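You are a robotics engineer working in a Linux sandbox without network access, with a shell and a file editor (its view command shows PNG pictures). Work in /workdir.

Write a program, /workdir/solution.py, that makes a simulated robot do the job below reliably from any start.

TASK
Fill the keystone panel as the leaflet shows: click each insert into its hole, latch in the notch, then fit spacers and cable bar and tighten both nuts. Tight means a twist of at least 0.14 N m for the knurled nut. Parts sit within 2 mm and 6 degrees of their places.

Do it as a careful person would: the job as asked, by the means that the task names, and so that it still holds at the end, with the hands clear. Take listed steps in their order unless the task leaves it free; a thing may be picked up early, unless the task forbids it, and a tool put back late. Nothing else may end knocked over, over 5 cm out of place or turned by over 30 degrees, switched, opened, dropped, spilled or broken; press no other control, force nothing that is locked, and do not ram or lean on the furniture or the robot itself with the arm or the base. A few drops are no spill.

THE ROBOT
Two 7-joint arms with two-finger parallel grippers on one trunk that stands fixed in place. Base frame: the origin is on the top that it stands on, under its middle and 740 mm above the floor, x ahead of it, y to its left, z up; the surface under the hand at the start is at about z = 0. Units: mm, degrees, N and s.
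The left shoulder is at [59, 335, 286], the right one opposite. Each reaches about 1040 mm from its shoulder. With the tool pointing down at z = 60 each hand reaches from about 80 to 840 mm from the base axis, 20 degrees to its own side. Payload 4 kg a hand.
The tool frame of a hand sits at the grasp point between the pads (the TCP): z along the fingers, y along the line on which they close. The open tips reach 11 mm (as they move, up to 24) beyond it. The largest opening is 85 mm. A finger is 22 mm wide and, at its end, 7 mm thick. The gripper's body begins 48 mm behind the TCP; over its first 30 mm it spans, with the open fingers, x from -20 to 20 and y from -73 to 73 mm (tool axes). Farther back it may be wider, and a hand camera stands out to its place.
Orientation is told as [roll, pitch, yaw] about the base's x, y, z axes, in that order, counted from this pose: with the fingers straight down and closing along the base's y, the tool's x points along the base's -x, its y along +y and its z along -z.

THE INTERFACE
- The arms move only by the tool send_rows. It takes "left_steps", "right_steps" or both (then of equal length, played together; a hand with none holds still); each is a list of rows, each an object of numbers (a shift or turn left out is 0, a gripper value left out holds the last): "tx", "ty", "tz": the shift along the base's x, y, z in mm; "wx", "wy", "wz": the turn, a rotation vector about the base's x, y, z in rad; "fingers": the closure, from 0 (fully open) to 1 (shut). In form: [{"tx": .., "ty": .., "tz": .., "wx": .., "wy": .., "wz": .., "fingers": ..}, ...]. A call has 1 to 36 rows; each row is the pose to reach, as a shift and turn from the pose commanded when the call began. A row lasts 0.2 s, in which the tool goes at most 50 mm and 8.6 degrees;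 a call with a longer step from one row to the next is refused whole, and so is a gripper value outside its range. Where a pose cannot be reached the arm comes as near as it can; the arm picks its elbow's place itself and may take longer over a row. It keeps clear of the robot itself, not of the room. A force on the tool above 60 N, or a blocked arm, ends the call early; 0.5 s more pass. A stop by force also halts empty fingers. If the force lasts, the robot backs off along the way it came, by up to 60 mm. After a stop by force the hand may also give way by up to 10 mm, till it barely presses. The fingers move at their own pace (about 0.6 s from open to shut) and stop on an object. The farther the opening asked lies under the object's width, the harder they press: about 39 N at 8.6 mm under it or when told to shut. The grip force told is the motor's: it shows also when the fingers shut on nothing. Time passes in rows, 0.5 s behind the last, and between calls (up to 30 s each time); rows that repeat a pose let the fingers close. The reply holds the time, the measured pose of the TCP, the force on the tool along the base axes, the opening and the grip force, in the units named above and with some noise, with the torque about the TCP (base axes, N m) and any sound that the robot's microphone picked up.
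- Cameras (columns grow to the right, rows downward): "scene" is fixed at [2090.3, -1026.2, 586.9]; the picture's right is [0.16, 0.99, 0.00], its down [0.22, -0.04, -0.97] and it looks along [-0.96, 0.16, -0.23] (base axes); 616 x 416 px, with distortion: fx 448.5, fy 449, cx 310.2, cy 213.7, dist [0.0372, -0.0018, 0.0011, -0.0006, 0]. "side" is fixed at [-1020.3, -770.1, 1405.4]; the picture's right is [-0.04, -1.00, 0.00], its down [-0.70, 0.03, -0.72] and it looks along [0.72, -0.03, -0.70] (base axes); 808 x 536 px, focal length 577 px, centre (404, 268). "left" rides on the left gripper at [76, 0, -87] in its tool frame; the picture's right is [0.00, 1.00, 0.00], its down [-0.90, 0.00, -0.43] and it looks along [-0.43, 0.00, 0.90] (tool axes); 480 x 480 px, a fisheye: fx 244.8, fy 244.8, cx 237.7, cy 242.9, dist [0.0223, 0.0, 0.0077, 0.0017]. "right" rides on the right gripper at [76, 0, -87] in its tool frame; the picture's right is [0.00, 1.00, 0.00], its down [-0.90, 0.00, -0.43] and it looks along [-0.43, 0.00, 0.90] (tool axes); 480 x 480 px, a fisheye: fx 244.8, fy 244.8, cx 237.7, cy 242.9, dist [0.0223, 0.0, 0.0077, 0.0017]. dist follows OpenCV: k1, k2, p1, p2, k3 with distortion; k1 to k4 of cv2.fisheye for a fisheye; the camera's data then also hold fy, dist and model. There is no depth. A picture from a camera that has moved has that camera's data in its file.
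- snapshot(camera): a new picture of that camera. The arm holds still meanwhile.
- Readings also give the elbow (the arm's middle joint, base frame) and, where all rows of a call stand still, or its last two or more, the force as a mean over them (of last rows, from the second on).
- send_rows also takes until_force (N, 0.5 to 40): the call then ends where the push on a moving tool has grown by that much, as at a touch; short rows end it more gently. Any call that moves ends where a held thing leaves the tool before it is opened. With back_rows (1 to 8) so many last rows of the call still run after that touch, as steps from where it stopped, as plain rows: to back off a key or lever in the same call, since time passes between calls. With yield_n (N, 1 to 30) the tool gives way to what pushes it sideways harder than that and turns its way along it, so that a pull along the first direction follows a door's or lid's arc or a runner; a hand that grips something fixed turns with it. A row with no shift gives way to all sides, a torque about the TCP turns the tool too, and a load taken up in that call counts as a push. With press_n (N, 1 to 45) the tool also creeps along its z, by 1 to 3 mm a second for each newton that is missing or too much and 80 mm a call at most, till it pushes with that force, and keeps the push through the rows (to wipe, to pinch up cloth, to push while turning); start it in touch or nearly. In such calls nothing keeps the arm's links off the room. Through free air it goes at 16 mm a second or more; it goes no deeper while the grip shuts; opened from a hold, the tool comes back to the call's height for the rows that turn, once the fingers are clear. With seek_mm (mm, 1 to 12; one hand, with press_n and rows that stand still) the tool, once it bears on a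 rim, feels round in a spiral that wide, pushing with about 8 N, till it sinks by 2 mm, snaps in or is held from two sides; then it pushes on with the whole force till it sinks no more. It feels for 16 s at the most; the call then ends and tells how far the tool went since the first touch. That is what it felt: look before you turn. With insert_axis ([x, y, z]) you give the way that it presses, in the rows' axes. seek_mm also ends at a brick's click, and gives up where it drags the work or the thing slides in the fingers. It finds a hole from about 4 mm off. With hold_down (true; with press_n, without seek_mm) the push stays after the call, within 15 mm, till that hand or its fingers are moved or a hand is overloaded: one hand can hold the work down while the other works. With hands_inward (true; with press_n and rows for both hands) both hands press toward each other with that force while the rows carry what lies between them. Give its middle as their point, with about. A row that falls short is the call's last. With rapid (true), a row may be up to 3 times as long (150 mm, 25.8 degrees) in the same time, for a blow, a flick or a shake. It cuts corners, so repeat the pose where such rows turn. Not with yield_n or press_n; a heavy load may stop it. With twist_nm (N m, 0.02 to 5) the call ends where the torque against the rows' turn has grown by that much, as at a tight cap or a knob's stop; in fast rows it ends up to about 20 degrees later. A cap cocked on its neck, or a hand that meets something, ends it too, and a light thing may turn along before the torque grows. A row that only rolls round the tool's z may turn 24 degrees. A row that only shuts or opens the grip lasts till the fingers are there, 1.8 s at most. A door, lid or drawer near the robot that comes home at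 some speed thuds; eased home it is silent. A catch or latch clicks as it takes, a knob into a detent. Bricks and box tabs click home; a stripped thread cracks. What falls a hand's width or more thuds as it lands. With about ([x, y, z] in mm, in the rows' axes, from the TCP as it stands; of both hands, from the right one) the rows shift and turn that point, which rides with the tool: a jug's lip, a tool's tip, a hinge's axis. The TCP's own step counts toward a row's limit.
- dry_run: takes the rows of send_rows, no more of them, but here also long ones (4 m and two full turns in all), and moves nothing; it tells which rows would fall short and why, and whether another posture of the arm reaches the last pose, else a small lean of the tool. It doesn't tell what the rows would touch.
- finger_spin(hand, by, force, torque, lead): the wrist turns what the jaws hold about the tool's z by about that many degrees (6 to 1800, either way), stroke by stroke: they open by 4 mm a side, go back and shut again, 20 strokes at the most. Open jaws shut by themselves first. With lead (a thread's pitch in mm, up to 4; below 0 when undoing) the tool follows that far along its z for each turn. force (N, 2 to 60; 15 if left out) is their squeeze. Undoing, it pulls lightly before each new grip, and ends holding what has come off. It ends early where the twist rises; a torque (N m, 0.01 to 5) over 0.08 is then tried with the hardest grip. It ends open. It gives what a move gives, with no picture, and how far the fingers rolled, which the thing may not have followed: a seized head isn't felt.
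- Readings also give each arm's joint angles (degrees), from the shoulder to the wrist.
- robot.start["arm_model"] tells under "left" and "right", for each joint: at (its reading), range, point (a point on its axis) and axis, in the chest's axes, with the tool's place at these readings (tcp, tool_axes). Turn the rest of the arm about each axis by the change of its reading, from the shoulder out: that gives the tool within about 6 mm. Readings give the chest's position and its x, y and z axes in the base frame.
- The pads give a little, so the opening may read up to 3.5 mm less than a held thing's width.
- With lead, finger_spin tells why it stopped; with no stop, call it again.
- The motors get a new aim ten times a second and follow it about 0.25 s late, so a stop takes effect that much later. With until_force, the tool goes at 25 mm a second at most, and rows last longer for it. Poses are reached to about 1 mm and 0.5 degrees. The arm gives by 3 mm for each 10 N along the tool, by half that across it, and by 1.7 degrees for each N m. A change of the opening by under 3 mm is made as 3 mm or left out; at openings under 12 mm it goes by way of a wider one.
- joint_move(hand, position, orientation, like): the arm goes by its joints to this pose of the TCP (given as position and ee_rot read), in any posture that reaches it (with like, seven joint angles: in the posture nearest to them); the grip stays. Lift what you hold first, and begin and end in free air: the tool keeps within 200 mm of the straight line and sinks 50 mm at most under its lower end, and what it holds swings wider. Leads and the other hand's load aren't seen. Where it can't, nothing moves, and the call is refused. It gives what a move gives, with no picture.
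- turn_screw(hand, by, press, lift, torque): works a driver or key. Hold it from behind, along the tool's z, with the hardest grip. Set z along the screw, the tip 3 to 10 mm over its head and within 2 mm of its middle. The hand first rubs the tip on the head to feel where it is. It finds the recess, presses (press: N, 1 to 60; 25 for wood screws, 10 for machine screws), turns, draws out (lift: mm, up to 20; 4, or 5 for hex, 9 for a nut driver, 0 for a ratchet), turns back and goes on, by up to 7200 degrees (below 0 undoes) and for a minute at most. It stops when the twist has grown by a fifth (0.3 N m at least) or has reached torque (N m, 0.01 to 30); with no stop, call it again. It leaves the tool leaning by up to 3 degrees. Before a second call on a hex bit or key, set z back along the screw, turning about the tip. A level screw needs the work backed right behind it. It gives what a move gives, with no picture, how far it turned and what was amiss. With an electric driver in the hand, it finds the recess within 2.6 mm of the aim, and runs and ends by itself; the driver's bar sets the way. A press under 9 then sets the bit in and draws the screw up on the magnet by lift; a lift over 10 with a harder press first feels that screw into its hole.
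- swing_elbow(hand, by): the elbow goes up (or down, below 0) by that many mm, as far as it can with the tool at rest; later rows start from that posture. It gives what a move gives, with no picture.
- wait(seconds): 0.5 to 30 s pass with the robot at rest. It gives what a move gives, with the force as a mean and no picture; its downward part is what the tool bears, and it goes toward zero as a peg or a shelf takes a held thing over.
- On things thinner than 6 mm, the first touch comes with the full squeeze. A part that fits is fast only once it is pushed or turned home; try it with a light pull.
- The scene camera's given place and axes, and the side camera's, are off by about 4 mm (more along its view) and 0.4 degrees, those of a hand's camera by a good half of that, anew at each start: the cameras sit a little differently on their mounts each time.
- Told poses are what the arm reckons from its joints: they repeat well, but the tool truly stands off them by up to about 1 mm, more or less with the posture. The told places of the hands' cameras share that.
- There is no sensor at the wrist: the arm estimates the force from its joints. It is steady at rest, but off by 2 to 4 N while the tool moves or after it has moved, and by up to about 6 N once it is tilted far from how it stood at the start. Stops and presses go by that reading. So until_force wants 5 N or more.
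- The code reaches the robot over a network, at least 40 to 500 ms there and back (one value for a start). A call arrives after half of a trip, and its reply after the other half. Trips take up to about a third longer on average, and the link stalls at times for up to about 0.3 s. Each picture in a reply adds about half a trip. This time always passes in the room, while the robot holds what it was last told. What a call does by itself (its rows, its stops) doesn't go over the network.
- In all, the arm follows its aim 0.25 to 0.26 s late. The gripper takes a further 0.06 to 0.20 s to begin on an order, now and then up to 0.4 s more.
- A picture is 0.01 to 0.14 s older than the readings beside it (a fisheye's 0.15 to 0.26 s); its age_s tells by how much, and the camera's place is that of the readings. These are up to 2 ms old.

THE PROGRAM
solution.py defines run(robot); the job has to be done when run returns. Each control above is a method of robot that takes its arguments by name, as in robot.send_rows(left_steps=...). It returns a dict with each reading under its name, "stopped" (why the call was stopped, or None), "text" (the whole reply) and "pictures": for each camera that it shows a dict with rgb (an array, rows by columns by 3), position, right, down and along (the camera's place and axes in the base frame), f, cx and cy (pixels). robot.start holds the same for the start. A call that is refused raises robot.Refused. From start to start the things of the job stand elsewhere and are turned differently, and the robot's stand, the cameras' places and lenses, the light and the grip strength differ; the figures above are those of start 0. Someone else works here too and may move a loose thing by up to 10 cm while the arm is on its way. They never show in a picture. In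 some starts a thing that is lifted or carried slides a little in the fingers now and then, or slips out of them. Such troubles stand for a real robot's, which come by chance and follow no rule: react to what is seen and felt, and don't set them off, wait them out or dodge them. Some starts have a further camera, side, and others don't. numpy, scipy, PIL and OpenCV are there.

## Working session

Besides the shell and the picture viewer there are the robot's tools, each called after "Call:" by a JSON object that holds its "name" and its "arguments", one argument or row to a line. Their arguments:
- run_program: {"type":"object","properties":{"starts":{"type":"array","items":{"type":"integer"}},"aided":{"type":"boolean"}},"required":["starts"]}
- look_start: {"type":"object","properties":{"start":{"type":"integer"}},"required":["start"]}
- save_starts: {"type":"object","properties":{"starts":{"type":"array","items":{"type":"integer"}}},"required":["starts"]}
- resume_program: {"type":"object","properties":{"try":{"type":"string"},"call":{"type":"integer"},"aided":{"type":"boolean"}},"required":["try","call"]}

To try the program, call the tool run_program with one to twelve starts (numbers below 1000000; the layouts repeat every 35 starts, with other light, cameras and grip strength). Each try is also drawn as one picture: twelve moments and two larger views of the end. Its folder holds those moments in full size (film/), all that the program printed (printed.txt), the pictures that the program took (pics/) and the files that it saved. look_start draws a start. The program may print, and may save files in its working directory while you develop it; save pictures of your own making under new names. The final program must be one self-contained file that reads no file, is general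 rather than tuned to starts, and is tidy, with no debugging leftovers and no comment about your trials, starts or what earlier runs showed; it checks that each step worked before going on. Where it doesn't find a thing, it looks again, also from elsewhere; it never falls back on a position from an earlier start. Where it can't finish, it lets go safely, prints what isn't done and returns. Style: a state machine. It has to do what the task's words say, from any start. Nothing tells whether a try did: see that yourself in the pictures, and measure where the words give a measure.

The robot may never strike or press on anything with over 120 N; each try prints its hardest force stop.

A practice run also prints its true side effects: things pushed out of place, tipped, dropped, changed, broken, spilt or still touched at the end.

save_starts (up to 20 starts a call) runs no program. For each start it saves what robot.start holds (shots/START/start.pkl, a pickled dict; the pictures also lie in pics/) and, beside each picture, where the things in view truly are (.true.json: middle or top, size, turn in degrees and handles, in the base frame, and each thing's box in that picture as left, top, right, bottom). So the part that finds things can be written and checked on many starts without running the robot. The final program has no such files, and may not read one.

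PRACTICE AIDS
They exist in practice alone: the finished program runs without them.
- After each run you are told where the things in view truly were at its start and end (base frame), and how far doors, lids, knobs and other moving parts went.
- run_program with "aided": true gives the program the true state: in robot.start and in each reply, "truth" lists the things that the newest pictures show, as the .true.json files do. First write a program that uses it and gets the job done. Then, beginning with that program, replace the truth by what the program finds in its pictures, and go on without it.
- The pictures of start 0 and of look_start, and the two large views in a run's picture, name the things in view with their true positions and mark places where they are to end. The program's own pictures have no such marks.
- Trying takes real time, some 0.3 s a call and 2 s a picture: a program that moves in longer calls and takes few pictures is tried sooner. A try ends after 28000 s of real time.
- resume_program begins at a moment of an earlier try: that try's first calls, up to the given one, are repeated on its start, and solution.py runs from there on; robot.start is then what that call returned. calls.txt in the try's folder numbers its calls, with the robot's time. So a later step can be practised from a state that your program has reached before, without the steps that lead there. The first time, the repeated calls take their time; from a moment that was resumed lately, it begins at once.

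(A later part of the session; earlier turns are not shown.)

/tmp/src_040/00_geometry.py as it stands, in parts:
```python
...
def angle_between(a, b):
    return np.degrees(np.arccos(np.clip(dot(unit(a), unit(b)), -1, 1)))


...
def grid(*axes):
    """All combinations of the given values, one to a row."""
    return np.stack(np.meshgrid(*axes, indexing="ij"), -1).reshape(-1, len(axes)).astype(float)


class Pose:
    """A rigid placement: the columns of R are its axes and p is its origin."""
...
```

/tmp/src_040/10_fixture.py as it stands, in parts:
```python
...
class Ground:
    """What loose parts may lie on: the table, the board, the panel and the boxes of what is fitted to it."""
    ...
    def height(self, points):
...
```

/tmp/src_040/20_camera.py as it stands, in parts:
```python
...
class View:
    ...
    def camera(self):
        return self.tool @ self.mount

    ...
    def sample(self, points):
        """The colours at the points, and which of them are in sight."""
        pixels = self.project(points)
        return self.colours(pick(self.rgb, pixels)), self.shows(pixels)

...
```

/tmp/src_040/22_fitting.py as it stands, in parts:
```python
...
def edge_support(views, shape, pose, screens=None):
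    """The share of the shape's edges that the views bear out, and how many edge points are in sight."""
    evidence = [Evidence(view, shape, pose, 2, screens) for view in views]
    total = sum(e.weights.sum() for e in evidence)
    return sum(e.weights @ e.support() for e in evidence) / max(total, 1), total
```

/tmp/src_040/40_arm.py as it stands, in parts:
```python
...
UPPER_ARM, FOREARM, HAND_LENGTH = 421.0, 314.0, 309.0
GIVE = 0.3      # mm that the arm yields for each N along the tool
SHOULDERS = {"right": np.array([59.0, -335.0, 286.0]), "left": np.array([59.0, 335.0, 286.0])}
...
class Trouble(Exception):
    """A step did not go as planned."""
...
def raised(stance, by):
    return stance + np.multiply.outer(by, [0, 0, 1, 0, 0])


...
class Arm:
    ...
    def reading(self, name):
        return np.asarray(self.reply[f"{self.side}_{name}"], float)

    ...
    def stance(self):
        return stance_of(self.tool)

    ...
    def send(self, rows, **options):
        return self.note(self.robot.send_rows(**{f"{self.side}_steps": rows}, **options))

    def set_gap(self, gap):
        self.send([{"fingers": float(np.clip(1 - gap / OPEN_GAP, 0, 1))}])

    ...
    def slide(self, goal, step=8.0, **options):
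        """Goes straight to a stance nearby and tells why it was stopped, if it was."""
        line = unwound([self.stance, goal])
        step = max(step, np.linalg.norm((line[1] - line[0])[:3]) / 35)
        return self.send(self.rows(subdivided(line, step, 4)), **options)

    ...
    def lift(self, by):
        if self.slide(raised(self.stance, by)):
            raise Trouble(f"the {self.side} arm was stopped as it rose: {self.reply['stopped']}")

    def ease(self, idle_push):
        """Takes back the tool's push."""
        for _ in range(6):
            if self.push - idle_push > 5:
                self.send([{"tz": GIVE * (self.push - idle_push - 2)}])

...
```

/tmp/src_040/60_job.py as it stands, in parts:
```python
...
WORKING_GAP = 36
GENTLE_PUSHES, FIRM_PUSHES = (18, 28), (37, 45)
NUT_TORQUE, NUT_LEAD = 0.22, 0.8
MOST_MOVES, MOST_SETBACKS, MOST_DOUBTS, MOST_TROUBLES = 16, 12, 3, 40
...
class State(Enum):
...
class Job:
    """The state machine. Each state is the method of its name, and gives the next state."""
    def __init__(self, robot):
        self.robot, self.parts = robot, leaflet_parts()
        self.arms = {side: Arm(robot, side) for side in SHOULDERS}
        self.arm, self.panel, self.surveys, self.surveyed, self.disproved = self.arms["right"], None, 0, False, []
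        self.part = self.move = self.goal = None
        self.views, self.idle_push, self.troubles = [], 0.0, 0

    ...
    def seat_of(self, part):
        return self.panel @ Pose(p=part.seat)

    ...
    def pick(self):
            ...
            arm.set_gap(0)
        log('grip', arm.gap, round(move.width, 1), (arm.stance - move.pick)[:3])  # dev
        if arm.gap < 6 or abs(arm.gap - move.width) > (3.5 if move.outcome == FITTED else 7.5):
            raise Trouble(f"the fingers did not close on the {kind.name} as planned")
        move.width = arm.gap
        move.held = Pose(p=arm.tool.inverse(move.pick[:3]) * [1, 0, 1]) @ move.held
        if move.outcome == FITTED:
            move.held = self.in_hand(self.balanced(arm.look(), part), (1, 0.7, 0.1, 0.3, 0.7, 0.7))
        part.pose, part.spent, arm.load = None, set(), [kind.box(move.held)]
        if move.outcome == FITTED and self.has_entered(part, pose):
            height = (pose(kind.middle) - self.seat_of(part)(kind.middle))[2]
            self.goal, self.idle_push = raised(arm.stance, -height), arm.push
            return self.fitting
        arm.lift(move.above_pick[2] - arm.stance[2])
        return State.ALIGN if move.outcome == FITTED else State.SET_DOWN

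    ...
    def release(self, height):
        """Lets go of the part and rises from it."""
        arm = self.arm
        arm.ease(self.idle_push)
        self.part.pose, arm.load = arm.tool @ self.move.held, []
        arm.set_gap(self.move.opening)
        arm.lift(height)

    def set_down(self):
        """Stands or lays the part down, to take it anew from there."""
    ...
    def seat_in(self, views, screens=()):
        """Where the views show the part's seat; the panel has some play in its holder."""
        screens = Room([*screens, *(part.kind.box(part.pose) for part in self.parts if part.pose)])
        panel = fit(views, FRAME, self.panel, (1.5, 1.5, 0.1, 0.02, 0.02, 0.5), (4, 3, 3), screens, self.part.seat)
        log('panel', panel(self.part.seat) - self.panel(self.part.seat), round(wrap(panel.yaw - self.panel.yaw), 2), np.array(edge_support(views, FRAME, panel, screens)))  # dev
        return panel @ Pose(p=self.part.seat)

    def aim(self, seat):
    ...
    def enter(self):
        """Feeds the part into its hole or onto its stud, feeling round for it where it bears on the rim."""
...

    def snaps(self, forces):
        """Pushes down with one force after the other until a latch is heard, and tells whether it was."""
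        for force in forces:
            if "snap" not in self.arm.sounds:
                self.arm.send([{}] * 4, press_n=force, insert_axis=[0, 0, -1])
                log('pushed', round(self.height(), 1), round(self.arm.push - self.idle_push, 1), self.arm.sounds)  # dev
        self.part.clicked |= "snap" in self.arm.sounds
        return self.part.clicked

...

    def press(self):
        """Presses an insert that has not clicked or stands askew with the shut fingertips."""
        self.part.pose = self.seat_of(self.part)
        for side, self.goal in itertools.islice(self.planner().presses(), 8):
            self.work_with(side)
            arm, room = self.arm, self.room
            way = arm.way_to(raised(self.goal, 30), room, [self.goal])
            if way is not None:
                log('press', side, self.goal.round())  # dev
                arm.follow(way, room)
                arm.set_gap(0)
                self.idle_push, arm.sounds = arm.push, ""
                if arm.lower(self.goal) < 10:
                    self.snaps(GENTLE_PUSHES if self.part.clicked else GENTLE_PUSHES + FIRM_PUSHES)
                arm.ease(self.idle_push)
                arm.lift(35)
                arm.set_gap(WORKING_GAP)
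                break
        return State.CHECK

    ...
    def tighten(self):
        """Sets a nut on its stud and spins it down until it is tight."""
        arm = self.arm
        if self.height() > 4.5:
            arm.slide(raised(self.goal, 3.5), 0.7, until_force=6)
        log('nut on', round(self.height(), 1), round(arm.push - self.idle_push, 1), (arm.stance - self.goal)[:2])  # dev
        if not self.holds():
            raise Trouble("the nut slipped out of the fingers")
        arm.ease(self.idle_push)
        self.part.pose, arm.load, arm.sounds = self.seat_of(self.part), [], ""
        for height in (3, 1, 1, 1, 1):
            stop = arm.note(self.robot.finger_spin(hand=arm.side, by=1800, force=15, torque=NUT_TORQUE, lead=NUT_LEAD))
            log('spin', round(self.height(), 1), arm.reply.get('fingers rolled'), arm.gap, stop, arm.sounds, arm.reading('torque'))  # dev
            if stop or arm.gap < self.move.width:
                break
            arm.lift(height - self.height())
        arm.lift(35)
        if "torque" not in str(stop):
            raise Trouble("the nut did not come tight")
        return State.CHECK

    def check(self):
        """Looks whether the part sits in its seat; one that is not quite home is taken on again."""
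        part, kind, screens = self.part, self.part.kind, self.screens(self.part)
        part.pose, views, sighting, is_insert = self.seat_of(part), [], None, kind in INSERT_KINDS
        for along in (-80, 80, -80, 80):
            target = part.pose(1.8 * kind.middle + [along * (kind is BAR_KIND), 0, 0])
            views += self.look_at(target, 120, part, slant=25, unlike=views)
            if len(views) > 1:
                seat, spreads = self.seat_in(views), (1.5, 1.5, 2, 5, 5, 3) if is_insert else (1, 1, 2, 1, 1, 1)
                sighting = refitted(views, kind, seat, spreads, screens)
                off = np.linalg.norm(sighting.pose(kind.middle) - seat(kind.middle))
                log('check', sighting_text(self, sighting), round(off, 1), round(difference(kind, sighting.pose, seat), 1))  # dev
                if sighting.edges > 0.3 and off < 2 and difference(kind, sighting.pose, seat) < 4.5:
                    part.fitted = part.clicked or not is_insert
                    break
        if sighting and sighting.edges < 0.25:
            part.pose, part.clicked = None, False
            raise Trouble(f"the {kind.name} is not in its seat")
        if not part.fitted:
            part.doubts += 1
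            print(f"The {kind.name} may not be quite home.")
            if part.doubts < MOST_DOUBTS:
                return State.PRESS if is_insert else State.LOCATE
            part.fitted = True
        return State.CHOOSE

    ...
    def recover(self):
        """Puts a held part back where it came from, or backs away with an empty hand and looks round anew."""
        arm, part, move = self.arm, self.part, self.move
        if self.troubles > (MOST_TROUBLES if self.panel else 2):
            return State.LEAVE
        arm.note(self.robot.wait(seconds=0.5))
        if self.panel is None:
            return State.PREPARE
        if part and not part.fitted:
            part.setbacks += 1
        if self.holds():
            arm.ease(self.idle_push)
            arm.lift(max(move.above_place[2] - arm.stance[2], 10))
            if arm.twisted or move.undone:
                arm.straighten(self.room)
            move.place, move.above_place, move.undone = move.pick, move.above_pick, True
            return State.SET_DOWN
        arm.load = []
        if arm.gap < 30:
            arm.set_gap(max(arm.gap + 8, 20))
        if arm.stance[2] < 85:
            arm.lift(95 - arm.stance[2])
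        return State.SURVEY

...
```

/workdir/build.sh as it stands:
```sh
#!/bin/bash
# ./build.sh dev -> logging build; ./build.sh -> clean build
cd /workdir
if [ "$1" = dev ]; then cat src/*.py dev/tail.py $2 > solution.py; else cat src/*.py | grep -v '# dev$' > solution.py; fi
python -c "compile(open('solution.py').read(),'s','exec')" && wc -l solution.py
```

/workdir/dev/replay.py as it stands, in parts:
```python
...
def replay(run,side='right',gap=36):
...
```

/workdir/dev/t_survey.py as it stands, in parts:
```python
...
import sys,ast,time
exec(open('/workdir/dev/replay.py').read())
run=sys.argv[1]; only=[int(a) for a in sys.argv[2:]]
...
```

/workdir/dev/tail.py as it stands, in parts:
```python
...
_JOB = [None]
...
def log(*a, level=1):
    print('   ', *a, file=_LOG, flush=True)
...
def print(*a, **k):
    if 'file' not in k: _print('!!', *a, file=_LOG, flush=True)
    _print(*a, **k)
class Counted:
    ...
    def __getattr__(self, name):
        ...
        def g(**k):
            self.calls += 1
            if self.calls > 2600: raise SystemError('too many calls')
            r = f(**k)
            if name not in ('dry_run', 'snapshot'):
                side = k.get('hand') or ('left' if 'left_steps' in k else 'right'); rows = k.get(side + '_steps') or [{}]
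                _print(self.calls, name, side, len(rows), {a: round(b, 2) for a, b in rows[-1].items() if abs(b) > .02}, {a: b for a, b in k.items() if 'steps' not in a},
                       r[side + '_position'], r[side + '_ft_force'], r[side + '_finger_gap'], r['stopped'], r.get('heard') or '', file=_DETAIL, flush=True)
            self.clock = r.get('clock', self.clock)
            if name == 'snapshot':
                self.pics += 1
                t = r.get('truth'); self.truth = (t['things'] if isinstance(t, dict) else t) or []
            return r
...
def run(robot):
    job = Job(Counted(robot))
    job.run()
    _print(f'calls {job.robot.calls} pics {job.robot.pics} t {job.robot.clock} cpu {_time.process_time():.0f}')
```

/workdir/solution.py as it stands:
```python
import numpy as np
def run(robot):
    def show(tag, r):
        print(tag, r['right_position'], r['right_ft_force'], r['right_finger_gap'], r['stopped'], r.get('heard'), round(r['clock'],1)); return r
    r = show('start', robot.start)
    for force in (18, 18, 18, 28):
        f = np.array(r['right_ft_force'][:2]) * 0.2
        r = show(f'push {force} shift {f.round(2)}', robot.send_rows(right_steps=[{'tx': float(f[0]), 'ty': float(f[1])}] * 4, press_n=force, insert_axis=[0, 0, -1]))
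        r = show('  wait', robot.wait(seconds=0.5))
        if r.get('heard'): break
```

```bash
cd /workdir; python - <<'EOF'
import glob,re,numpy as np
for grp,ds in (('good',[d for d in glob.glob('runs/041_*')+glob.glob('runs/040_*')+glob.glob('runs/038_*') if d[-3:] not in('192','195')]),('bad',['runs/041_start192','runs/041_start195'])):
    out={}
    for d in ds:
        st='';gone=False
        for l in open(d+'/log.txt'):
            if l[:1].isupper(): st=l.split()[0]+' '+('ins' if any(w in l for w in('jack','coax','blank')) else l.split()[1])
            if 'sticks' in l: gone=True
            m=re.match(r'\s+panel \[(.*?)\] (\S+) \[\s*(\S+)\s+(\S+)\s*\]',l)
            if m and (grp=='good' or gone): out.setdefault(st,[]).append((float(m[3]),float(m[4]),np.hypot(*map(float,m[1].split()[:2]))))
    for k,v in out.items():
        v=np.array(v);print(grp,k,len(v),'support',np.percentile(v[:,0],[0,5,50,95,100]).round(2),'n',np.percentile(v[:,1],[0,50]).round(),'shift',np.percentile(v[:,2],[50,95,100]).round(1))
EOF
cat src/22_fitting.py; grep -n "has moved" -B6 -A12 runs/041_start190/log.txt | grep -v "claim\|found\|elbow" | cut -c1-200 | head -60
```

```text
good ALIGN ins 114 support [0.47 0.51 0.6  0.66 0.7 ] n [ 70. 218.] shift [0.4 1.  1.3]
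good CHECK ins 113 support [0.37 0.4  0.54 0.63 0.64] n [304. 420.] shift [0.5 0.9 1.1]
good ALIGN spacer 24 support [0.39 0.39 0.47 0.63 0.63] n [ 50. 158.] shift [0.6 1.1 1.3]
good CHECK spacer 24 support [0.41 0.42 0.5  0.58 0.59] n [140. 203.] shift [0.7 1.  1.2]
good ALIGN cable 12 support [0.43 0.44 0.46 0.49 0.5 ] n [149. 152.] shift [0.7 1.3 1.4]
good CHECK cable 14 support [0.4  0.41 0.43 0.5  0.54] n [303. 342.] shift [0.7 0.9 1. ]
good ALIGN nut 24 support [0.33 0.36 0.48 0.62 0.66] n [ 60. 132.] shift [0.7 1.2 1.7]
good CHECK nut 24 support [0.3  0.31 0.38 0.47 0.51] n [136. 272.] shift [0.5 1.1 1.3]
bad ALIGN ins 15 support [0.05 0.05 0.07 0.11 0.12] n [ 71. 132.] shift [1.8 2.5 2.6]
bad CHECK ins 56 support [0.07 0.08 0.1  0.12 0.13] n [415. 752.] shift [0.8 2.2 2.3]


# ---------------------------------------------------------------- fitting shapes to pictures

class Evidence:
    """For each edge point of a posed shape: how much the picture looks like that edge, at steps across it."""

    def __init__(self, view, shape, pose, reach, screens, pivot=(0, 0, 0)):
        eye = view.camera.p
        points, across, paints, weights = shape.outline(pose, eye)
        pixels = view.project(points)
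        keep = view.shows(pixels)
        if screens is not None:
            keep &= ~screens.hide(eye, points)
        points, across, paints, pixels = points[keep], across[keep], paints[:, keep], pixels[keep]
        self.weights, self.offsets = weights[keep], np.arange(-reach, reach + 0.1, 0.5)

        rates = (view.project(points[:, None] + 0.1 * np.eye(3)) - pixels[:, None]) * 10
        along = np.einsum("nij,ni->nj", rates, np.cross(across, points - eye))
        normals = unit(along[:, ::-1] * [1, -1])
        gradients = dot(rates, normals[:, None])
        sign = np.sign(dot(gradients, across))[:, None]
        normals, gradients = normals * sign, gradients * sign
        self.by_pose = np.hstack([gradients, np.radians(np.cross(points - pose(pivot), gradients))])
        self.by_mount = -np.hstack([gradients @ view.tool.R,
                                    np.radians(np.cross(points - eye, gradients)) @ view.tool.R])

        lines = pixels[:, None] + normals[:, None] * np.arange(-reach - 2, reach + 2.1, 0.5)[:, None]
        rgb = pick(view.rgb, lines).astype(np.float32)
        before, after = (rgb[:, 1:-7] + rgb[:, 0:-8]) / 2, (rgb[:, 7:-1] + rgb[:, 8:]) / 2
        slope = np.linalg.norm(rgb[:, 5:-3] + rgb[:, 6:-2] - rgb[:, 3:-5] - rgb[:, 2:-6], axis=-1) / 3
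        contrast = slope / (rgb[:, 4:-4].mean(-1) + 30)
        crest = slope / (cv2.dilate(slope, np.ones((1, 7))) + 1e-3) if len(slope) else slope
        self.profiles = contrast ** 2 / (contrast ** 2 + 0.07 ** 2) * crest ** 6 * view.shows(lines[:, 4:-4])
        for own, other, colours in zip(paints, paints[::-1], (view.colours(before), view.colours(after))):
            for paint in np.unique(paints[paints != ""]):
                self.profiles[own == paint] *= 0.25 + 0.75 * likeness(colours[own == paint], paint) ** 0.5
                outside = (own == "") & (other == paint) & (paint != "mirror")
                self.profiles[outside] *= 1 - 0.7 * likeness(colours[outside], paint)

    def support(self):
        """How well each edge point is borne out where it is."""
        return (self.profiles * np.exp(-0.5 * (self.offsets / 0.9) ** 2)).max(1, initial=0)


def settle(evidence, rates, spreads, strayed, blurs):
    """The step that draws the edge points onto the edges, held back by how far each figure is expected to stray."""
    profiles, weights = np.vstack([e.profiles for e in evidence]), np.concatenate([e.weights for e in evidence])
    offsets, step, stiffness = evidence[0].offsets, np.zeros(len(spreads)), np.diag(1 / spreads ** 2)
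    for blur in blurs:
        pulls = profiles * np.exp(-0.5 * ((offsets - (rates @ step)[:, None]) / blur) ** 2)
        mass = pulls.sum(1)
        trust = weights * mass / (mass + 0.5) / (1 + blur ** 2)
        aims = pulls @ offsets / (mass + 1e-9)
        step = np.linalg.solve((rates.T * trust) @ rates + stiffness, rates.T @ (trust * aims) - stiffness @ strayed)
    return step


def fit(views, shape, pose, spreads, reaches=(7, 4, 3), screens=None, pivot=(0, 0, 0), axes=np.eye(3),
        mount_spreads=None):
    """Moves the shape onto its edges in the views; spreads tell how far it may be off along and about the axes.

    With mount_spreads their camera's mount is fitted too.
    """
    spreads = np.r_[spreads, () if mount_spreads is None else mount_spreads]
    strayed, axes = np.zeros(len(spreads)), np.kron(np.eye(2), axes)
    for reach in reaches:
        evidence = [Evidence(view, shape, pose, reach, screens, pivot) for view in views]
        rates = np.vstack([np.hstack([e.by_pose @ axes, e.by_mount]) for e in evidence])[:, :len(spreads)]
        step = settle(evidence, rates, spreads, strayed, np.geomspace(reach / 2, 0.8, 10))
        pose, strayed = pose.nudged(axes @ step[:6], pivot), strayed + step
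        for view in views if mount_spreads is not None else ():
            view.mount = view.mount.nudged(step[6:])
    return pose


def edge_support(views, shape, pose, screens=None):
    """The share of the shape's edges that the views bear out, and how many edge points are in sight."""
    evidence = [Evidence(view, shape, pose, 2, screens) for view in views]
    total = sum(e.weights.sum() for e in evidence)
    return sum(e.weights @ e.support() for e in evidence) / max(total, 1), total
219-LOCATE purple jack call 471 pic 90 t 687.1 cpu 40 right J[ 30  37  -2 101   9  53  22]
220-    sighting [ 135.3 -108.     8.4] tilt 91 yaw -116 e 0.58 f 1.38 lead 160
221-PLAN purple jack call 480 pic 93 t 697.7 cpu 41 right J[ 21  46  18  94 -31  51 -46]
222-    move right out 1 pick [ 606. -220.   27.   97.  -40.] place [613. -34.  43. 150.  51.] w 20 o 34 c 4.5
223-PICK purple jack call 483 pic 93 t 704.9 cpu 43 right J[ -4  58  10  78 -50  70 -44]
224-    last look -1.39 0.15
225:!! PICK: the purple jack has moved
226-RECOVER purple jack call 484 pic 94 t 704.9 cpu 43 right J[ -4  58  10  78 -50  70 -44]
227-SURVEY purple jack call 486 pic 94 t 708.5 cpu 43 right J[ -3  54  10  77 -49  73 -48]
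228-    bar [ -0. 136.  26.] 0.0 0.59 1.09
--
246-LOCATE purple jack call 516 pic 104 t 738.2 cpu 48 right J[ 97  20  24 122  12  36 -85]
247-    sighting [ 135.5 -108.2    8.8] tilt 90 yaw -172 e 0.60 f 1.35 lead 135
248-PLAN purple jack call 525 pic 107 t 754.8 cpu 49 right J[23 54  6 73  6 76 24]
249-    move right out 1 pick [ 606. -219.   27.   97.  -40.] place [614. -35.  43. 150.  50.] w 20 o 34 c 4.1
250-PICK purple jack call 530 pic 107 t 765.6 cpu 50 right J[ -3  58  12  77 -52  71 -43]
251-    last look -1.39 0.16
252:!! PICK: the purple jack has moved
253-RECOVER purple jack call 531 pic 108 t 765.6 cpu 50 right J[ -3  58  12  77 -52  71 -43]
254-SURVEY purple jack call 533 pic 108 t 769.3 cpu 50 right J[ -2  54  12  77 -50  74 -46]
255-    bar [  0. 136.  25.] 0.0 0.56 1.1
```

```bash
cd /workdir; grep -n "has moved" -B7 runs/041_start188/log.txt | grep -v "claim\|found\|elbow" | cut -c1-160; grep -A40 "has moved" runs/041_start188/log.txt | grep "^LOCATE\|sighting\|last look" | head -4 | cut -c1-140;  grep -A60 "has moved" runs/041_start190/log.txt | grep "^PICK\|sighting\|last look" | cut -c1-140; python dev/pic.py 041_start190 93 94; cp pics/m.png pics/m1.png; cat src/26_parts.py
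```

```text
44-CHOOSE  call 61 pic 18 t 80.2 cpu 19 right J[ 80  17   7 118  -3  45 -72]
45-LOCATE blanking insert call 61 pic 18 t 80.2 cpu 19 right J[ 80  17   7 118  -3  45 -72]
46-    sighting [-73.9  48.2  22.9] tilt 90 yaw 179 e 0.37 f 0.49 lead 119
47-PLAN blanking insert call 72 pic 21 t 111.5 cpu 20 right J[ 42  41 -14 102  40  56  38]
48-    move right out 2 pick [ 399.  -47.   45. -124.  -15.] place [431. -16.  44. 255. -15.] w 22 o 34 c 2.6
49-PICK blanking insert call 75 pic 21 t 120.9 cpu 23 right J[37 44 -9 90 11 62  6]
50-    last look -1.15 0.02
51:!! PICK: the blanking insert has moved
    sighting [ 135.5 -108.2    8.8] tilt 90 yaw -172 e 0.60 f 1.35 lead 135
PICK purple jack call 530 pic 107 t 765.6 cpu 50 right J[ -3  58  12  77 -52  71 -43]
    last look -1.39 0.16
    sighting [ 135.4 -108.1    8.9] tilt 91 yaw -133 e 0.50 f 1.33 lead 158
PICK purple jack call 577 pic 121 t 828.8 cpu 57 right J[  5  59  25  79 -62  77 -39]
    last look [0.15 0.07 0.27] 1.23 0.51
    sighting [161.2  56.7  31.3] tilt 0 yaw 150 e 0.66 f 1.43 lead 136
PICK purple jack call 607 pic 125 t 878.8 cpu 59 right J[ 15  60 -30  55  27  71 109]
    last look [ 0.   -0.03  0.09] 1.4 0.69
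    sighting [-210.3  -65.3    8.6] tilt 90 yaw -64 e 0.48 f 1.03 lead 173
PICK blanking insert call 649 pic 133 t 938.2 cpu 61 right J[ 41  45  -4 106   6  64   0]
    last look [-0.02  0.05  0.16] 0.72 0.51
199 ['529_right.png', '533_right.png']


# ---------------------------------------------------------------- telling how a part lies

class Patch:
    """A square of a view round a point, seen straight on, with the gains of a shape's paints."""

    def __init__(self, view, shape, point, size, step):
        self.shape, self.eye, self.point, self.step = shape, view.camera.p, point, step
        sight = unit(point - self.eye)
        right = unit(np.cross(view.camera.R[:, 1], sight))
        self.axes = np.array([np.cross(sight, right), right])
        steps = np.arange(-(size // (2 * step)), size // (2 * step) + 1) * step
        points = point + grid(steps, steps).reshape(len(steps), -1, 2) @ self.axes
        self.rays = unit(points - self.eye)
        self.gains, _ = view.gains(points, shape.palette)

    def paints(self, pose, border=0):
        rays = self.rays[border:len(self.rays) - border, border:len(self.rays) - border]
        faces = self.shape.cast(pose.inverse(self.eye), rays.reshape(-1, 3) @ pose.R)[1]
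        return self.shape.paints_at(pose)[faces].reshape(rays.shape[:2])

    def gain(self, pose):
        """The summed gain of the posed shape, and the area that it covers."""
        paints = self.paints(pose)
        return (sum(gain[paints == paint].sum() for paint, gain in self.gains.items()) * self.step ** 2,
                np.sum(paints != "") * self.step ** 2)

    def shifted_gains(self, pose, shifts, border):
        """The summed gain of the posed shape for each of the shifts."""
        paints = self.paints(pose, border)
        total = sum(cv2.matchTemplate(gain.astype(np.float32), np.float32(paints == paint), cv2.TM_CCORR)
                    for paint, gain in self.gains.items())
        return pick(total, np.clip(border + shifts @ self.axes[::-1].T / self.step, 0, 2 * border)) * self.step ** 2


def attitudes(kind, leaning):
    """The ways that a part can rest on level ground, or lean on something."""
    if kind.is_round:
        tilts = (25, 65, 115, 150) if leaning else (0, 46, 90, 180) if kind is NUT_KIND else (0, 90)
        return [turn(y=tilt, z=yaw) for tilt in tilts for yaw in (range(0, 360, 20) if tilt % 180 else [0])]
    if leaning:
        lies = [(tilt, roll) for tilt in (25, 58, 122, 155) for roll in (0, 90, 180, 270)] \
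            + [(90, roll) for roll in range(30, 360, 30) if roll % 90]
    else:
        lies = [(0, 0), (180, 0), (90, 0), (90, 90), (90, 180), (90, 270)]
    return [turn(y=tilt, z=yaw) @ turn(z=roll) for tilt, roll in lies for yaw in range(0, 360, 20)]


def drop(kind, attitude):
    """How high a part's middle is above its lowest point."""
    return -((kind.shape.points - kind.middle) @ attitude[2]).min()


def about_middle(kind, attitude, middle):
    return Pose(attitude, middle - attitude @ kind.middle)


@dataclass
class Sighting:
    pose: Pose
    score: float
    edges: float
    fill: float
    lead: float = np.inf

    @property
    def merit(self):
        return self.edges + 0.3 * self.fill


def first_guesses(views, kind, spot, ground, leaning, count):
    """The poses near the spot in which the part's colours best match the views."""
    step, border = 1.6, 9
    size = np.linalg.norm(kind.size) + 2 * border * step
    patches = [Patch(view, kind.shape, spot, size, step) for view in views]
    places = spot + grid(np.arange(-12, 12.1, 1.5), np.arange(-12, 12.1, 1.5), [0])
    levels = sorted(set(ground.height(spot + grid((-16, 0, 16), (-16, 0, 16), [0]))))
    if leaning:
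        levels = np.unique(np.r_[levels, levels[0] + 4])
    guesses = []
    for attitude in attitudes(kind, leaning):
        middles = np.vstack([places * [1, 1, 0] + UP * (level + drop(kind, attitude)) for level in levels])
        pose = about_middle(kind, attitude, spot)
        gains = sum(patch.shifted_gains(pose, middles - spot, border) for patch in patches)
        gains[middles[:, 2] < ground.height(middles)] = -np.inf
        guesses.append((gains.max(), about_middle(kind, attitude, middles[gains.argmax()])))
    chosen = []
    for _, pose in sorted(guesses, key=lambda guess: -guess[0]):
        if len(chosen) < count and all(difference(kind, pose, other) > 28 for other in chosen):
            chosen.append(pose)
    return chosen


def difference(kind, a, b):
    """The angle between two poses of a part, apart from what its symmetry hides."""
    if not kind.is_round:
        return a.angle_to(b)
    angle = angle_between(a.R[:, 2], b.R[:, 2])
    return min(angle, 180 - angle) if kind is SPACER_KIND else angle


def patches_of(views, kind, pose):
    size = np.linalg.norm(kind.size) + 12
    return [Patch(view, kind.shape, pose(kind.middle), size, max(0.8, size / 120)) for view in views]


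def judge(views, kind, pose, patches, screens):
    gain, area = np.sum([patch.gain(pose) for patch in patches], axis=0)
    edges, _ = edge_support(views, kind.shape, pose, screens)
    return Sighting(pose, gain / len(views) + 600 * edges, edges, gain / max(area, 1))


def fit_part(views, kind, pose, spreads, reaches=(7, 4, 3), screens=None, axes=np.eye(3)):
    return fit(views, kind.shape, pose, spreads, reaches, screens, kind.middle, axes)


def refitted(views, kind, pose, spreads, screens):
    pose = fit_part(views, kind, pose, spreads, screens=screens, axes=pose.R)
    return judge(views, kind, pose, patches_of(views, kind, pose), screens)


RESTING, FREE, BAR_ADRIFT = (4, 4, 0.6, 1.5, 1.5, 15), (4, 4, 4, 15, 15, 15), (6, 6, 4, 15, 3, 3)


def identify(views, kind, spot, ground, screens, hint=None):
    """How a part near the spot lies, and by what score that leads the next best reading of the views.

    The hint is the pose in which it was last seen; without one, a rough answer will do.
    """
    sightings, roughly = [], hint is None
    for leaning in (False, True):
        poses = first_guesses(views, kind, spot, ground, leaning, 2 if roughly else 6)
        if not leaning:
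            patches = patches_of(views, kind, poses[0])
            poses += [] if roughly else [hint]
        for pose in poses:
            pose = fit_part(views, kind, pose, FREE if leaning else RESTING, (4, 3) if roughly else (7, 4, 3), screens)
            sightings.append(judge(views, kind, pose, patches, screens))
            sightings[-1].score += 0 if leaning else 25
        if roughly:
            break
        best = max(sightings, key=lambda sighting: sighting.score)
        freed = fit_part(views, kind, best.pose, FREE, screens=screens)
        sightings.append(judge(views, kind, freed, patches, screens))
        if freed.angle_to(best.pose) < 7 and best.edges > 0.33 and best.fill > 0.3:
            break
    best = max(sightings, key=lambda sighting: sighting.score)
    rivals = [other.score for other in sightings if difference(kind, best.pose, other.pose) > 25]
    return replace(best, lead=best.score - max(rivals, default=0))
```

View /workdir/pics/m1.png

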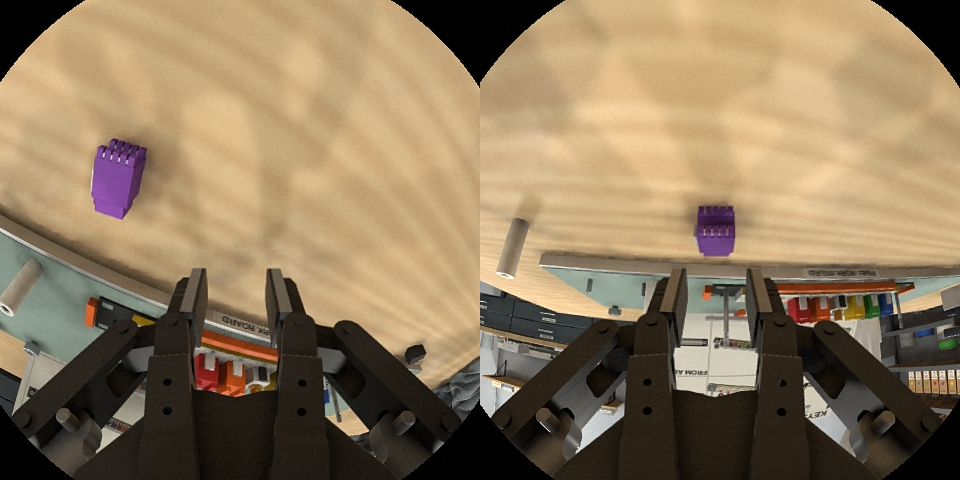

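```bash
cd /workdir; cat src/20_camera.py; cat dev/replay.py
```

```text
# ---------------------------------------------------------------- pictures

PITCH = np.radians(25.5)
CAMERA_MOUNT = Pose([[0, -np.cos(PITCH), -np.sin(PITCH)], [1, 0, 0], [0, -np.sin(PITCH), np.cos(PITCH)]],
                    (75.7, 0, -87.1))
OPEN_GAP, TIP = 85.0, 24.2
TO_COLOUR = np.array([[1 / 3, 1, 0], [1 / 3, -1, -1], [1 / 3, 0, 1]], np.float32)
WOOD = np.array([0.18, 0.25, -0.19])


def tip_length(gap):
    return np.interp(gap, (21, 34, 60, 85), (TIP, 23.2, 19.0, 11.3))


def finger_boxes(gap, tip):
    """The fingers in the tool frame, from the tips back to the hand."""
    inner = gap / 2
    return [Box((-width, width), (side * inner, side * (inner + depth)), zs)
            for width, depth, zs in ((11, 7, (tip - 9, tip)), (11, 13.5, (tip - 34, tip - 9)),
                                     (16, 26, (tip - 52, tip - 32)), (20, min(45, 75 - inner), (-48, tip - 52)))
            for side in (-1, 1)]


def told_camera(picture):
    axes = np.column_stack([picture["right"], picture["down"], picture["along"]])
    return Pose(Rotation.from_matrix(axes).as_matrix(), picture["position"])


def pick(image, pixels):
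    """The image's values at pixel positions of any shape."""
    flat = pixels.reshape(-1, 2).astype(np.float32)
    rows = np.pad(flat, ((0, -len(flat) % 256 + 256), (0, 0))).reshape(-1, 256, 2)
    values = cv2.remap(image, rows, None, cv2.INTER_LINEAR)
    return values.reshape(-1, *image.shape[2:])[:len(flat)].reshape(pixels.shape[:-1] + image.shape[2:])


class View:
    """A picture from a hand's fisheye camera, with the pose of the tool that it was taken from."""

    def __init__(self, picture, tool, mount, gap):
        self.rgb, self.tool, self.mount = np.ascontiguousarray(picture["rgb"]), tool, mount
        self.focal = np.array([picture["f"], picture.get("fy", picture["f"])])
        self.centre = np.array([picture["cx"], picture["cy"]])
        self.bend = np.r_[np.asarray(picture["dist"], float)[::-1], 1.0]
        self.balance, self.scenery = np.zeros(3, np.float32), {}
        self.free = cv2.circle(np.zeros(self.rgb.shape[:2], np.uint8), self.centre.astype(int).tolist(), 275, 255, -1)
        self.free[:2] = self.free[365:] = self.free[:, :2] = self.free[:, -2:] = 0
        for box in finger_boxes(gap, tip_length(gap)):
            hull = cv2.convexHull(self.project(tool(box.skin(12))).round().astype(np.int32))
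            cv2.polylines(cv2.fillConvexPoly(self.free, hull, 0), [hull], True, 0, 7)

    @property
    def camera(self):
        return self.tool @ self.mount

    def project(self, points):
        q = self.camera.inverse(points)
        off_axis = np.hypot(q[..., 0], q[..., 1])
        angle = np.arctan2(off_axis, q[..., 2])
        scale = angle * np.polyval(self.bend, np.minimum(angle * angle, 2.0)) / np.maximum(off_axis, 1e-9)
        return self.centre + self.focal * q[..., :2] * scale[..., None]

    def shows(self, pixels):
        return pick(self.free, pixels) > 250

    def colours(self, rgb):
        return np.log(rgb.astype(np.float32) + 8) @ TO_COLOUR - self.balance

    def sample(self, points):
        """The colours at the points, and which of them are in sight."""
        pixels = self.project(points)
        return self.colours(pick(self.rgb, pixels)), self.shows(pixels)

    def balanced(self, panel, parts=()):
        """Takes the board and the table as the measure of exposure and colour cast, and marks known things."""
        points = panel(grid(np.arange(-360, 361, 12), np.arange(-130, 161, 12), [0]))
        points[:, 2] = Ground(panel).height(points)
        self.balance[:] = 0
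        colours, seen = self.sample(points)
        seen &= (angle_between(self.camera.p - points, UP) < 60) & (points[:, 2] <= BOARD_TOP)
        if seen.sum() > 20:
            self.balance[:] = np.median((colours - WOOD * (points[:, 2:] == 0))[seen], axis=0)
        self.scenery, square = {}, np.ones((5, 5), np.uint8)
        for pieces, paints in scenery(panel, parts):
            mask = self.mask(pieces)
            beside, near = ~cv2.erode(mask, square), cv2.dilate(mask, square)
            self.scenery = {paint: behind & beside for paint, behind in self.scenery.items()}
            self.scenery |= {paint: self.scenery.get(paint, 0) | near for paint in paints}
        return self

    def mask(self, pieces):
        """Where the pieces show in the picture."""
        mask = np.zeros_like(self.free)
        ahead = (self.camera.inverse(pieces)[..., 2] > 0).all(1)
        for corners in self.project(pieces[ahead]).round().astype(np.int32):
            cv2.fillConvexPoly(mask, cv2.convexHull(corners), 255)
        return mask

    def gains(self, points, paints):
        """For each paint: the logarithm of the odds that it shows at the points rather than the background."""
        pixels = self.project(points)
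        colours, seen = self.colours(pick(self.rgb, pixels)), self.shows(pixels)
        background = np.maximum(np.maximum(likeness(colours, "board"), likeness(colours, "wood")), 0.08)
        covered = np.zeros(seen.shape, bool)
        for paint, mask in self.scenery.items():
            inside = pick(mask, pixels) > 127
            covered |= inside
            background[inside] = np.maximum(background[inside], likeness(colours[inside], paint) if paint else 1)
        gains = {paint: np.clip(np.log((likeness(colours, paint) + 0.02) / background), -1.5, 1.5) for paint in paints}
        return {paint: np.where(covered, np.maximum(gain, -0.3), gain) * seen * TELLING.get(paint, 1)
                for paint, gain in gains.items()}, seen
"""views of a try: V=replay(TRY) -> (views by snapshot number (1-based), panel)"""
import json,re
exec(open('/workdir/dev/load.py').read())
def replay(run,side='right',gap=36):
    num=lambda x:int(x.split('/')[-1].split('_')[0])
    fs=sorted((x for x in glob.glob(f'/workdir/runs/{run}/pics/*.png') if num(x)>0),key=num)
    L=open(f'/workdir/runs/{run}/log.txt').read()
    m=re.search(r'calibrated '+side+r' (\d+) \[(.*?)\] (\S+)',L);panel=Pose(turn(z=float(m.group(3))),np.array(m.group(2).split(),float)*[1,1,0])
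    def view(n,mount=CAMERA_MOUNT):
        p=json.load(open(fs[n-1][:-3]+'json'));p['rgb']=cv2.imread(fs[n-1])[...,::-1]
        return View(p,told_camera(p)@CAMERA_MOUNT.inverse,mount,gap)
    V=[view(n).balanced(panel) for n in range(2,9)]
    sc=Room([b.placed(panel) for b in [BOARD,LEAFLET]+HOLDER+PEGS]+ROBOT_BOXES)
    panel=fit(V,FRAME,panel,(5,5,.1,.02,.02,3),(10,7,4,3,3,3),sc,mount_spreads=(3,3,3,.4,.4,.4))
    panel=Pose(turn(z=panel.yaw),panel.p*[1,1,0])
    return (lambda n:view(n,V[0].mount).balanced(panel)),panel,sc
```

```bash
cd /workdir; cat > /tmp/t_bal.py <<'EOF'
exec(open('/workdir/dev/replay.py').read())
import sys
np.set_printoptions(precision=2,suppress=True)
for run in sys.argv[1:]:
    view,panel,sc=replay(run)
    n=len([x for x in glob.glob(f'/workdir/runs/{run}/pics/*_right.png')])
    rows=[]
    for k in range(9,n-1):
        v=view(k);out=[]
        for ys,xs in (((-130,161),360),((-220,161),420)):
            points = panel(grid(np.arange(-xs, xs+1, 12), np.arange(*ys, 12), [0]))
            points[:, 2] = Ground(panel).height(points)
            v.balance[:]=0
            colours, seen = v.sample(points)
            seen &= (angle_between(v.camera.p - points, UP) < 60) & (points[:, 2] <= BOARD_TOP)
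            out+= [seen.sum(),*(np.median((colours - WOOD * (points[:, 2:] == 0))[seen], axis=0) if seen.any() else (0,0,0))]
        rows.append([k]+out)
    rows=np.array(rows)
    print(run,'median',np.median(rows[:,1:],0),'sd',rows[:,1:].std(0))
    print(rows[(rows[:,1]<60)|(np.abs(rows[:,2:5]-rows[:,6:9]).max(1)>0.06)])
EOF
python /tmp/t_bal.py 041_start190 041_start206
```

```text
041_start190 median [396.     4.88  -0.09  -0.09 447.5    4.88  -0.09  -0.09] sd [224.88   0.07   0.     0.   289.1    0.07   0.01   0.  ]
[[ 94.    20.     5.    -0.09  -0.09 134.     5.01  -0.09  -0.09]
 [108.    18.     4.85  -0.09  -0.1  126.     4.87  -0.09  -0.1 ]
 [122.    21.     4.89  -0.08  -0.09 139.     4.89  -0.09  -0.1 ]]
041_start206 median [408.     5.03  -0.09  -0.07 465.     5.04  -0.09  -0.07] sd [163.92   0.07   0.     0.   212.37   0.07   0.     0.  ]
[]
```

```bash
cd /workdir; python - <<'EOF'
import re
def sub(path, old, new):
    s=open(path).read(); assert s.count(old)==1,(path,old,s.count(old)); open(path,'w').write(s.replace(old,new))
sub('src/20_camera.py','grid(np.arange(-360, 361, 12), np.arange(-130, 161, 12), [0])','grid(np.arange(-420, 421, 12), np.arange(-226, 161, 12), [0])')
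sub('src/20_camera.py','if seen.sum() > 20:','if seen.any():')
sub('src/40_arm.py','GIVE = 0.3      # mm that the arm yields for each N along the tool','GIVE, SIDE_GIVE = 0.3, 0.2      # mm that the arm yields for each N along the tool and across it')
sub('src/40_arm.py','''    def ease(self, idle_push):''','''    def press(self, forces):
        """Pushes down with one force after the other until a latch is heard. Giving way aside keeps it from jamming."""
        for force in forces:
            if "snap" not in self.sounds:
                tx, ty = map(float, SIDE_GIVE * self.reading("ft_force")[:2])
                self.send([{"tx": tx, "ty": ty}] * 4, press_n=force, insert_axis=[0, 0, -1])
                log('pushed', round(self.stance[2] - _JOB[0].goal[2], 1), round(self.push, 1), self.sounds, self.reading("ft_force")[:2])  # dev

    def ease(self, idle_push):''')
J='src/60_job.py'
sub(J,'GENTLE_PUSHES, FIRM_PUSHES = (18, 28), (37, 45)','GENTLE_PUSHES, FIRM_PUSHES = (18, 22, 28), (37, 45)')
sub(J,'self.views, self.idle_push, self.troubles = [], 0.0, 0','self.views, self.idle_push, self.troubles, self.panel_misses = [], 0.0, 0, 0')
sub(J,'part.pose, part.spent, arm.load = None, set(), [kind.box(move.held)]','part.pose, part.spent, arm.load, arm.sounds = None, set(), [kind.box(move.held)], ""')
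sub(J,'''        return panel @ Pose(p=self.part.seat)
''','''        self.panel_misses = 0 if edge_support(views, FRAME, panel, screens)[0] > 0.18 else self.panel_misses + 1
        if self.panel_misses:
            raise Trouble("the panel does not show in its holder")
        return panel @ Pose(p=self.part.seat)
''')
s=open(J).read()
a=s.index('    def snaps(self, forces):'); b=s.index('    def press(self):')
s=s[:a]+'''    def has_clicked(self):
        """Whether the part's latch has been heard."""
        self.part.clicked |= "snap" in self.arm.sounds
        return self.part.clicked

    def click(self):
        """Pushes an insert home, as far as the grip on it allows. One that sticks is looked at, not forced."""
        self.enter()
        self.arm.press(GENTLE_PUSHES)
        sticks = self.height() > 5.5
        if not sticks:
            self.arm.press(FIRM_PUSHES[:1])
        self.release(35)
        if self.has_clicked():
            return State.CHECK
        if sticks:
            print(f"The {self.part.kind.name} sticks in the mouth of its hole.")
            self.part.setbacks += 1
        return State.LOCATE if sticks else State.PRESS

'''+s[b:]
open(J,'w').write(s)
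sub(J,'''                    self.snaps(GENTLE_PUSHES if self.part.clicked else GENTLE_PUSHES + FIRM_PUSHES)
                arm.ease(self.idle_push)
''','''                    arm.press(GENTLE_PUSHES if self.part.clicked else GENTLE_PUSHES + FIRM_PUSHES)
                arm.ease(self.idle_push)
''')
sub(J,'part.fitted = part.clicked or not is_insert','part.fitted = not is_insert or self.has_clicked()')
sub(J,'self.part.pose, arm.load, arm.sounds = self.seat_of(self.part), [], ""','self.part.pose, arm.load = self.seat_of(self.part), []')
sub(J,'''        """Puts a held part back where it came from, or backs away with an empty hand and looks round anew."""''','''        """Puts a held part back unless it has latched, or backs away with an empty hand and looks round anew."""''')
sub(J,'if self.troubles > (MOST_TROUBLES if self.panel else 2):','if self.troubles > (MOST_TROUBLES if self.panel else 2) or self.panel_misses > 2:')
sub(J,'''            arm.ease(self.idle_push)
            arm.lift(max(move.above_place[2] - arm.stance[2], 10))
''','''            arm.ease(self.idle_push)
            if self.has_clicked():
                self.release(35)
                return State.CHECK
            arm.lift(max(move.above_place[2] - arm.stance[2], 10))
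''')
sub('dev/tail.py','    job = Job(Counted(robot))\n','    job = _JOB[0] = Job(Counted(robot))\n')
sub('dev/tail.py','self.calls > 2600','self.calls > 1700')
EOF
grep -n "clicked\|sounds" src/*.py | grep -v "# dev"; cat dev/inject.py
```

```text
src/40_arm.py:236:        self.mount, self.load, self.sounds = CAMERA_MOUNT, [], ""
src/40_arm.py:293:        self.sounds += str(reply.get("heard") or "")
src/40_arm.py:381:            if "snap" not in self.sounds:
src/60_job.py:39:    clicked: bool = False
src/60_job.py:338:        part.pose, part.spent, arm.load, arm.sounds = None, set(), [kind.box(move.held)], ""
src/60_job.py:443:    def has_clicked(self):
src/60_job.py:445:        self.part.clicked |= "snap" in self.arm.sounds
src/60_job.py:446:        return self.part.clicked
src/60_job.py:456:        if self.has_clicked():
src/60_job.py:464:        """Presses an insert that has not clicked or stands askew with the shut fingertips."""
src/60_job.py:474:                self.idle_push, arm.sounds = arm.push, ""
src/60_job.py:476:                    arm.press(GENTLE_PUSHES if self.part.clicked else GENTLE_PUSHES + FIRM_PUSHES)
src/60_job.py:526:                    part.fitted = not is_insert or self.has_clicked()
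src/60_job.py:529:            part.pose, part.clicked = None, False
src/60_job.py:553:            if self.has_clicked():

# fault injection (practice only): FITTED_N parts are in place already; DROPS = [(kind name, share of the way)]
_fp = Job.find_panel
def _find_panel(self):
    _JOB[0] = self
    self.panel, s = Pose(p=(470, -100, 0)), State.SURVEY
    for part in self.parts[:FITTED_N]: part.fitted, part.pose = True, self.seat_of(part)
    return s
Job.find_panel = _find_panel
_follow = Arm.follow
def _drop_follow(self, way, room):
    job = _JOB[0]
    if self.load and DROPS and DROPS[0][0] in job.part.kind.name and (job.move.outcome == 0 or not isinstance(DROPS[0][1], tuple)):
        share = DROPS.pop(0)[1]
        if isinstance(share, tuple):
            _follow(self, way, room)
            goal = way[-1].copy(); goal[:3] += job.panel.R @ share
            _follow(self, subdivided([self.stance, goal], 8, 5), room)
        else:
            _follow(self, way[:max(1, int(share * len(way)))], room)
        log('DROP at', job.panel.inverse(self.tool.p).round())
        self.set_gap(self.gap + 6); self.set_gap(0)
        raise Trouble('injected slip')
    _follow(self, way, room)
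Arm.follow = _drop_follow
_run = run
def run(robot):
    robot.start.update(robot.wait(seconds=0.5))
    robot.start['pictures'] = {side: robot.snapshot(camera=side)['pictures'][side] for side in SHOULDERS}
    _run(robot)
```

```bash
cd /workdir; python - <<'EOF'
def sub(path, old, new):
    s=open(path).read(); assert s.count(old)==1,(path,old,s.count(old)); open(path,'w').write(s.replace(old,new))
A='src/40_arm.py';J='src/60_job.py'
sub(A,'if "snap" not in self.sounds:','if not self.snapped:')
sub(A,'''    @property
    def hand(self):''','''    @property
    def snapped(self):
        """Whether a latch is among the sounds heard lately."""
        return "snap" in self.sounds

    @property
    def hand(self):''')
s=open(J).read()
a=s.index('    def has_clicked(self):'); b=s.index('    def click(self):')
open(J,'w').write(s[:a]+s[b:])
sub(J,'''        if self.has_clicked():
            return State.CHECK
        if sticks''','''        if self.part.clicked:
            return State.CHECK
        if sticks''')
sub(J,'part.fitted = not is_insert or self.has_clicked()','part.fitted = part.clicked or not is_insert')
sub(J,'            if self.has_clicked():\n','            if arm.snapped:\n')
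sub(J,'''        arm.set_gap(self.move.opening)
        arm.lift(height)
''','''        arm.set_gap(self.move.opening)
        self.part.clicked |= arm.snapped
        arm.lift(height)
''')
sub(J,'''                arm.ease(self.idle_push)
                arm.lift(35)
''','''                arm.ease(self.idle_push)
                self.part.clicked |= arm.snapped
                arm.lift(35)
''')
EOF
./build.sh dev; awk 'length>120 && !/# dev$/' src/*.py; sed -n '/def click/,/def slip_on/p' src/60_job.py
```

```text
2252 solution.py
    def click(self):
        """Pushes an insert home, as far as the grip on it allows. One that sticks is looked at, not forced."""
        self.enter()
        self.arm.press(GENTLE_PUSHES)
        sticks = self.height() > 5.5
        if not sticks:
            self.arm.press(FIRM_PUSHES[:1])
        self.release(35)
        if self.part.clicked:
            return State.CHECK
        if sticks:
            print(f"The {self.part.kind.name} sticks in the mouth of its hole.")
            self.part.setbacks += 1
        return State.LOCATE if sticks else State.PRESS

    def press(self):
        """Presses an insert that has not clicked or stands askew with the shut fingertips."""
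        self.part.pose = self.seat_of(self.part)
        for side, self.goal in itertools.islice(self.planner().presses(), 8):
            self.work_with(side)
            arm, room = self.arm, self.room
            way = arm.way_to(raised(self.goal, 30), room, [self.goal])
            if way is not None:
                log('press', side, self.goal.round())  # dev
                arm.follow(way, room)
                arm.set_gap(0)
                self.idle_push, arm.sounds = arm.push, ""
                if arm.lower(self.goal) < 10:
                    arm.press(GENTLE_PUSHES if self.part.clicked else GENTLE_PUSHES + FIRM_PUSHES)
                arm.ease(self.idle_push)
                self.part.clicked |= arm.snapped
                arm.lift(35)
                arm.set_gap(WORKING_GAP)
                break
        return State.CHECK

    def slip_on(self):
```

```bash
cd /workdir; cat > /tmp/stick.py <<'EOF'

# practice hook: in a third of the tries, the first push on some inserts is left out, so that they count as stuck
_click, _STUCK = Job.click, set()
def _stuck_click(self):
    hooked = int(abs(self.robot.start['left_position'][0]) * 10 + 0.5) % 3 == 0
    if hooked and self.part.kind.name not in _STUCK and self.part.kind.paint in ('pale', 'black', 'green', 'red'):
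        _STUCK.add(self.part.kind.name)
        self.arm.slide(raised(self.goal, 6.6), 1.0, until_force=9)
        log('HOOK stuck at', round(self.height(), 1))
        self.release(35)
        self.part.setbacks += 1
        return State.LOCATE
    return _click(self)
Job.click = _stuck_click
EOF
./build.sh dev /tmp/stick.py; cp -r src /tmp/src_043
```

```text
2266 solution.py
```

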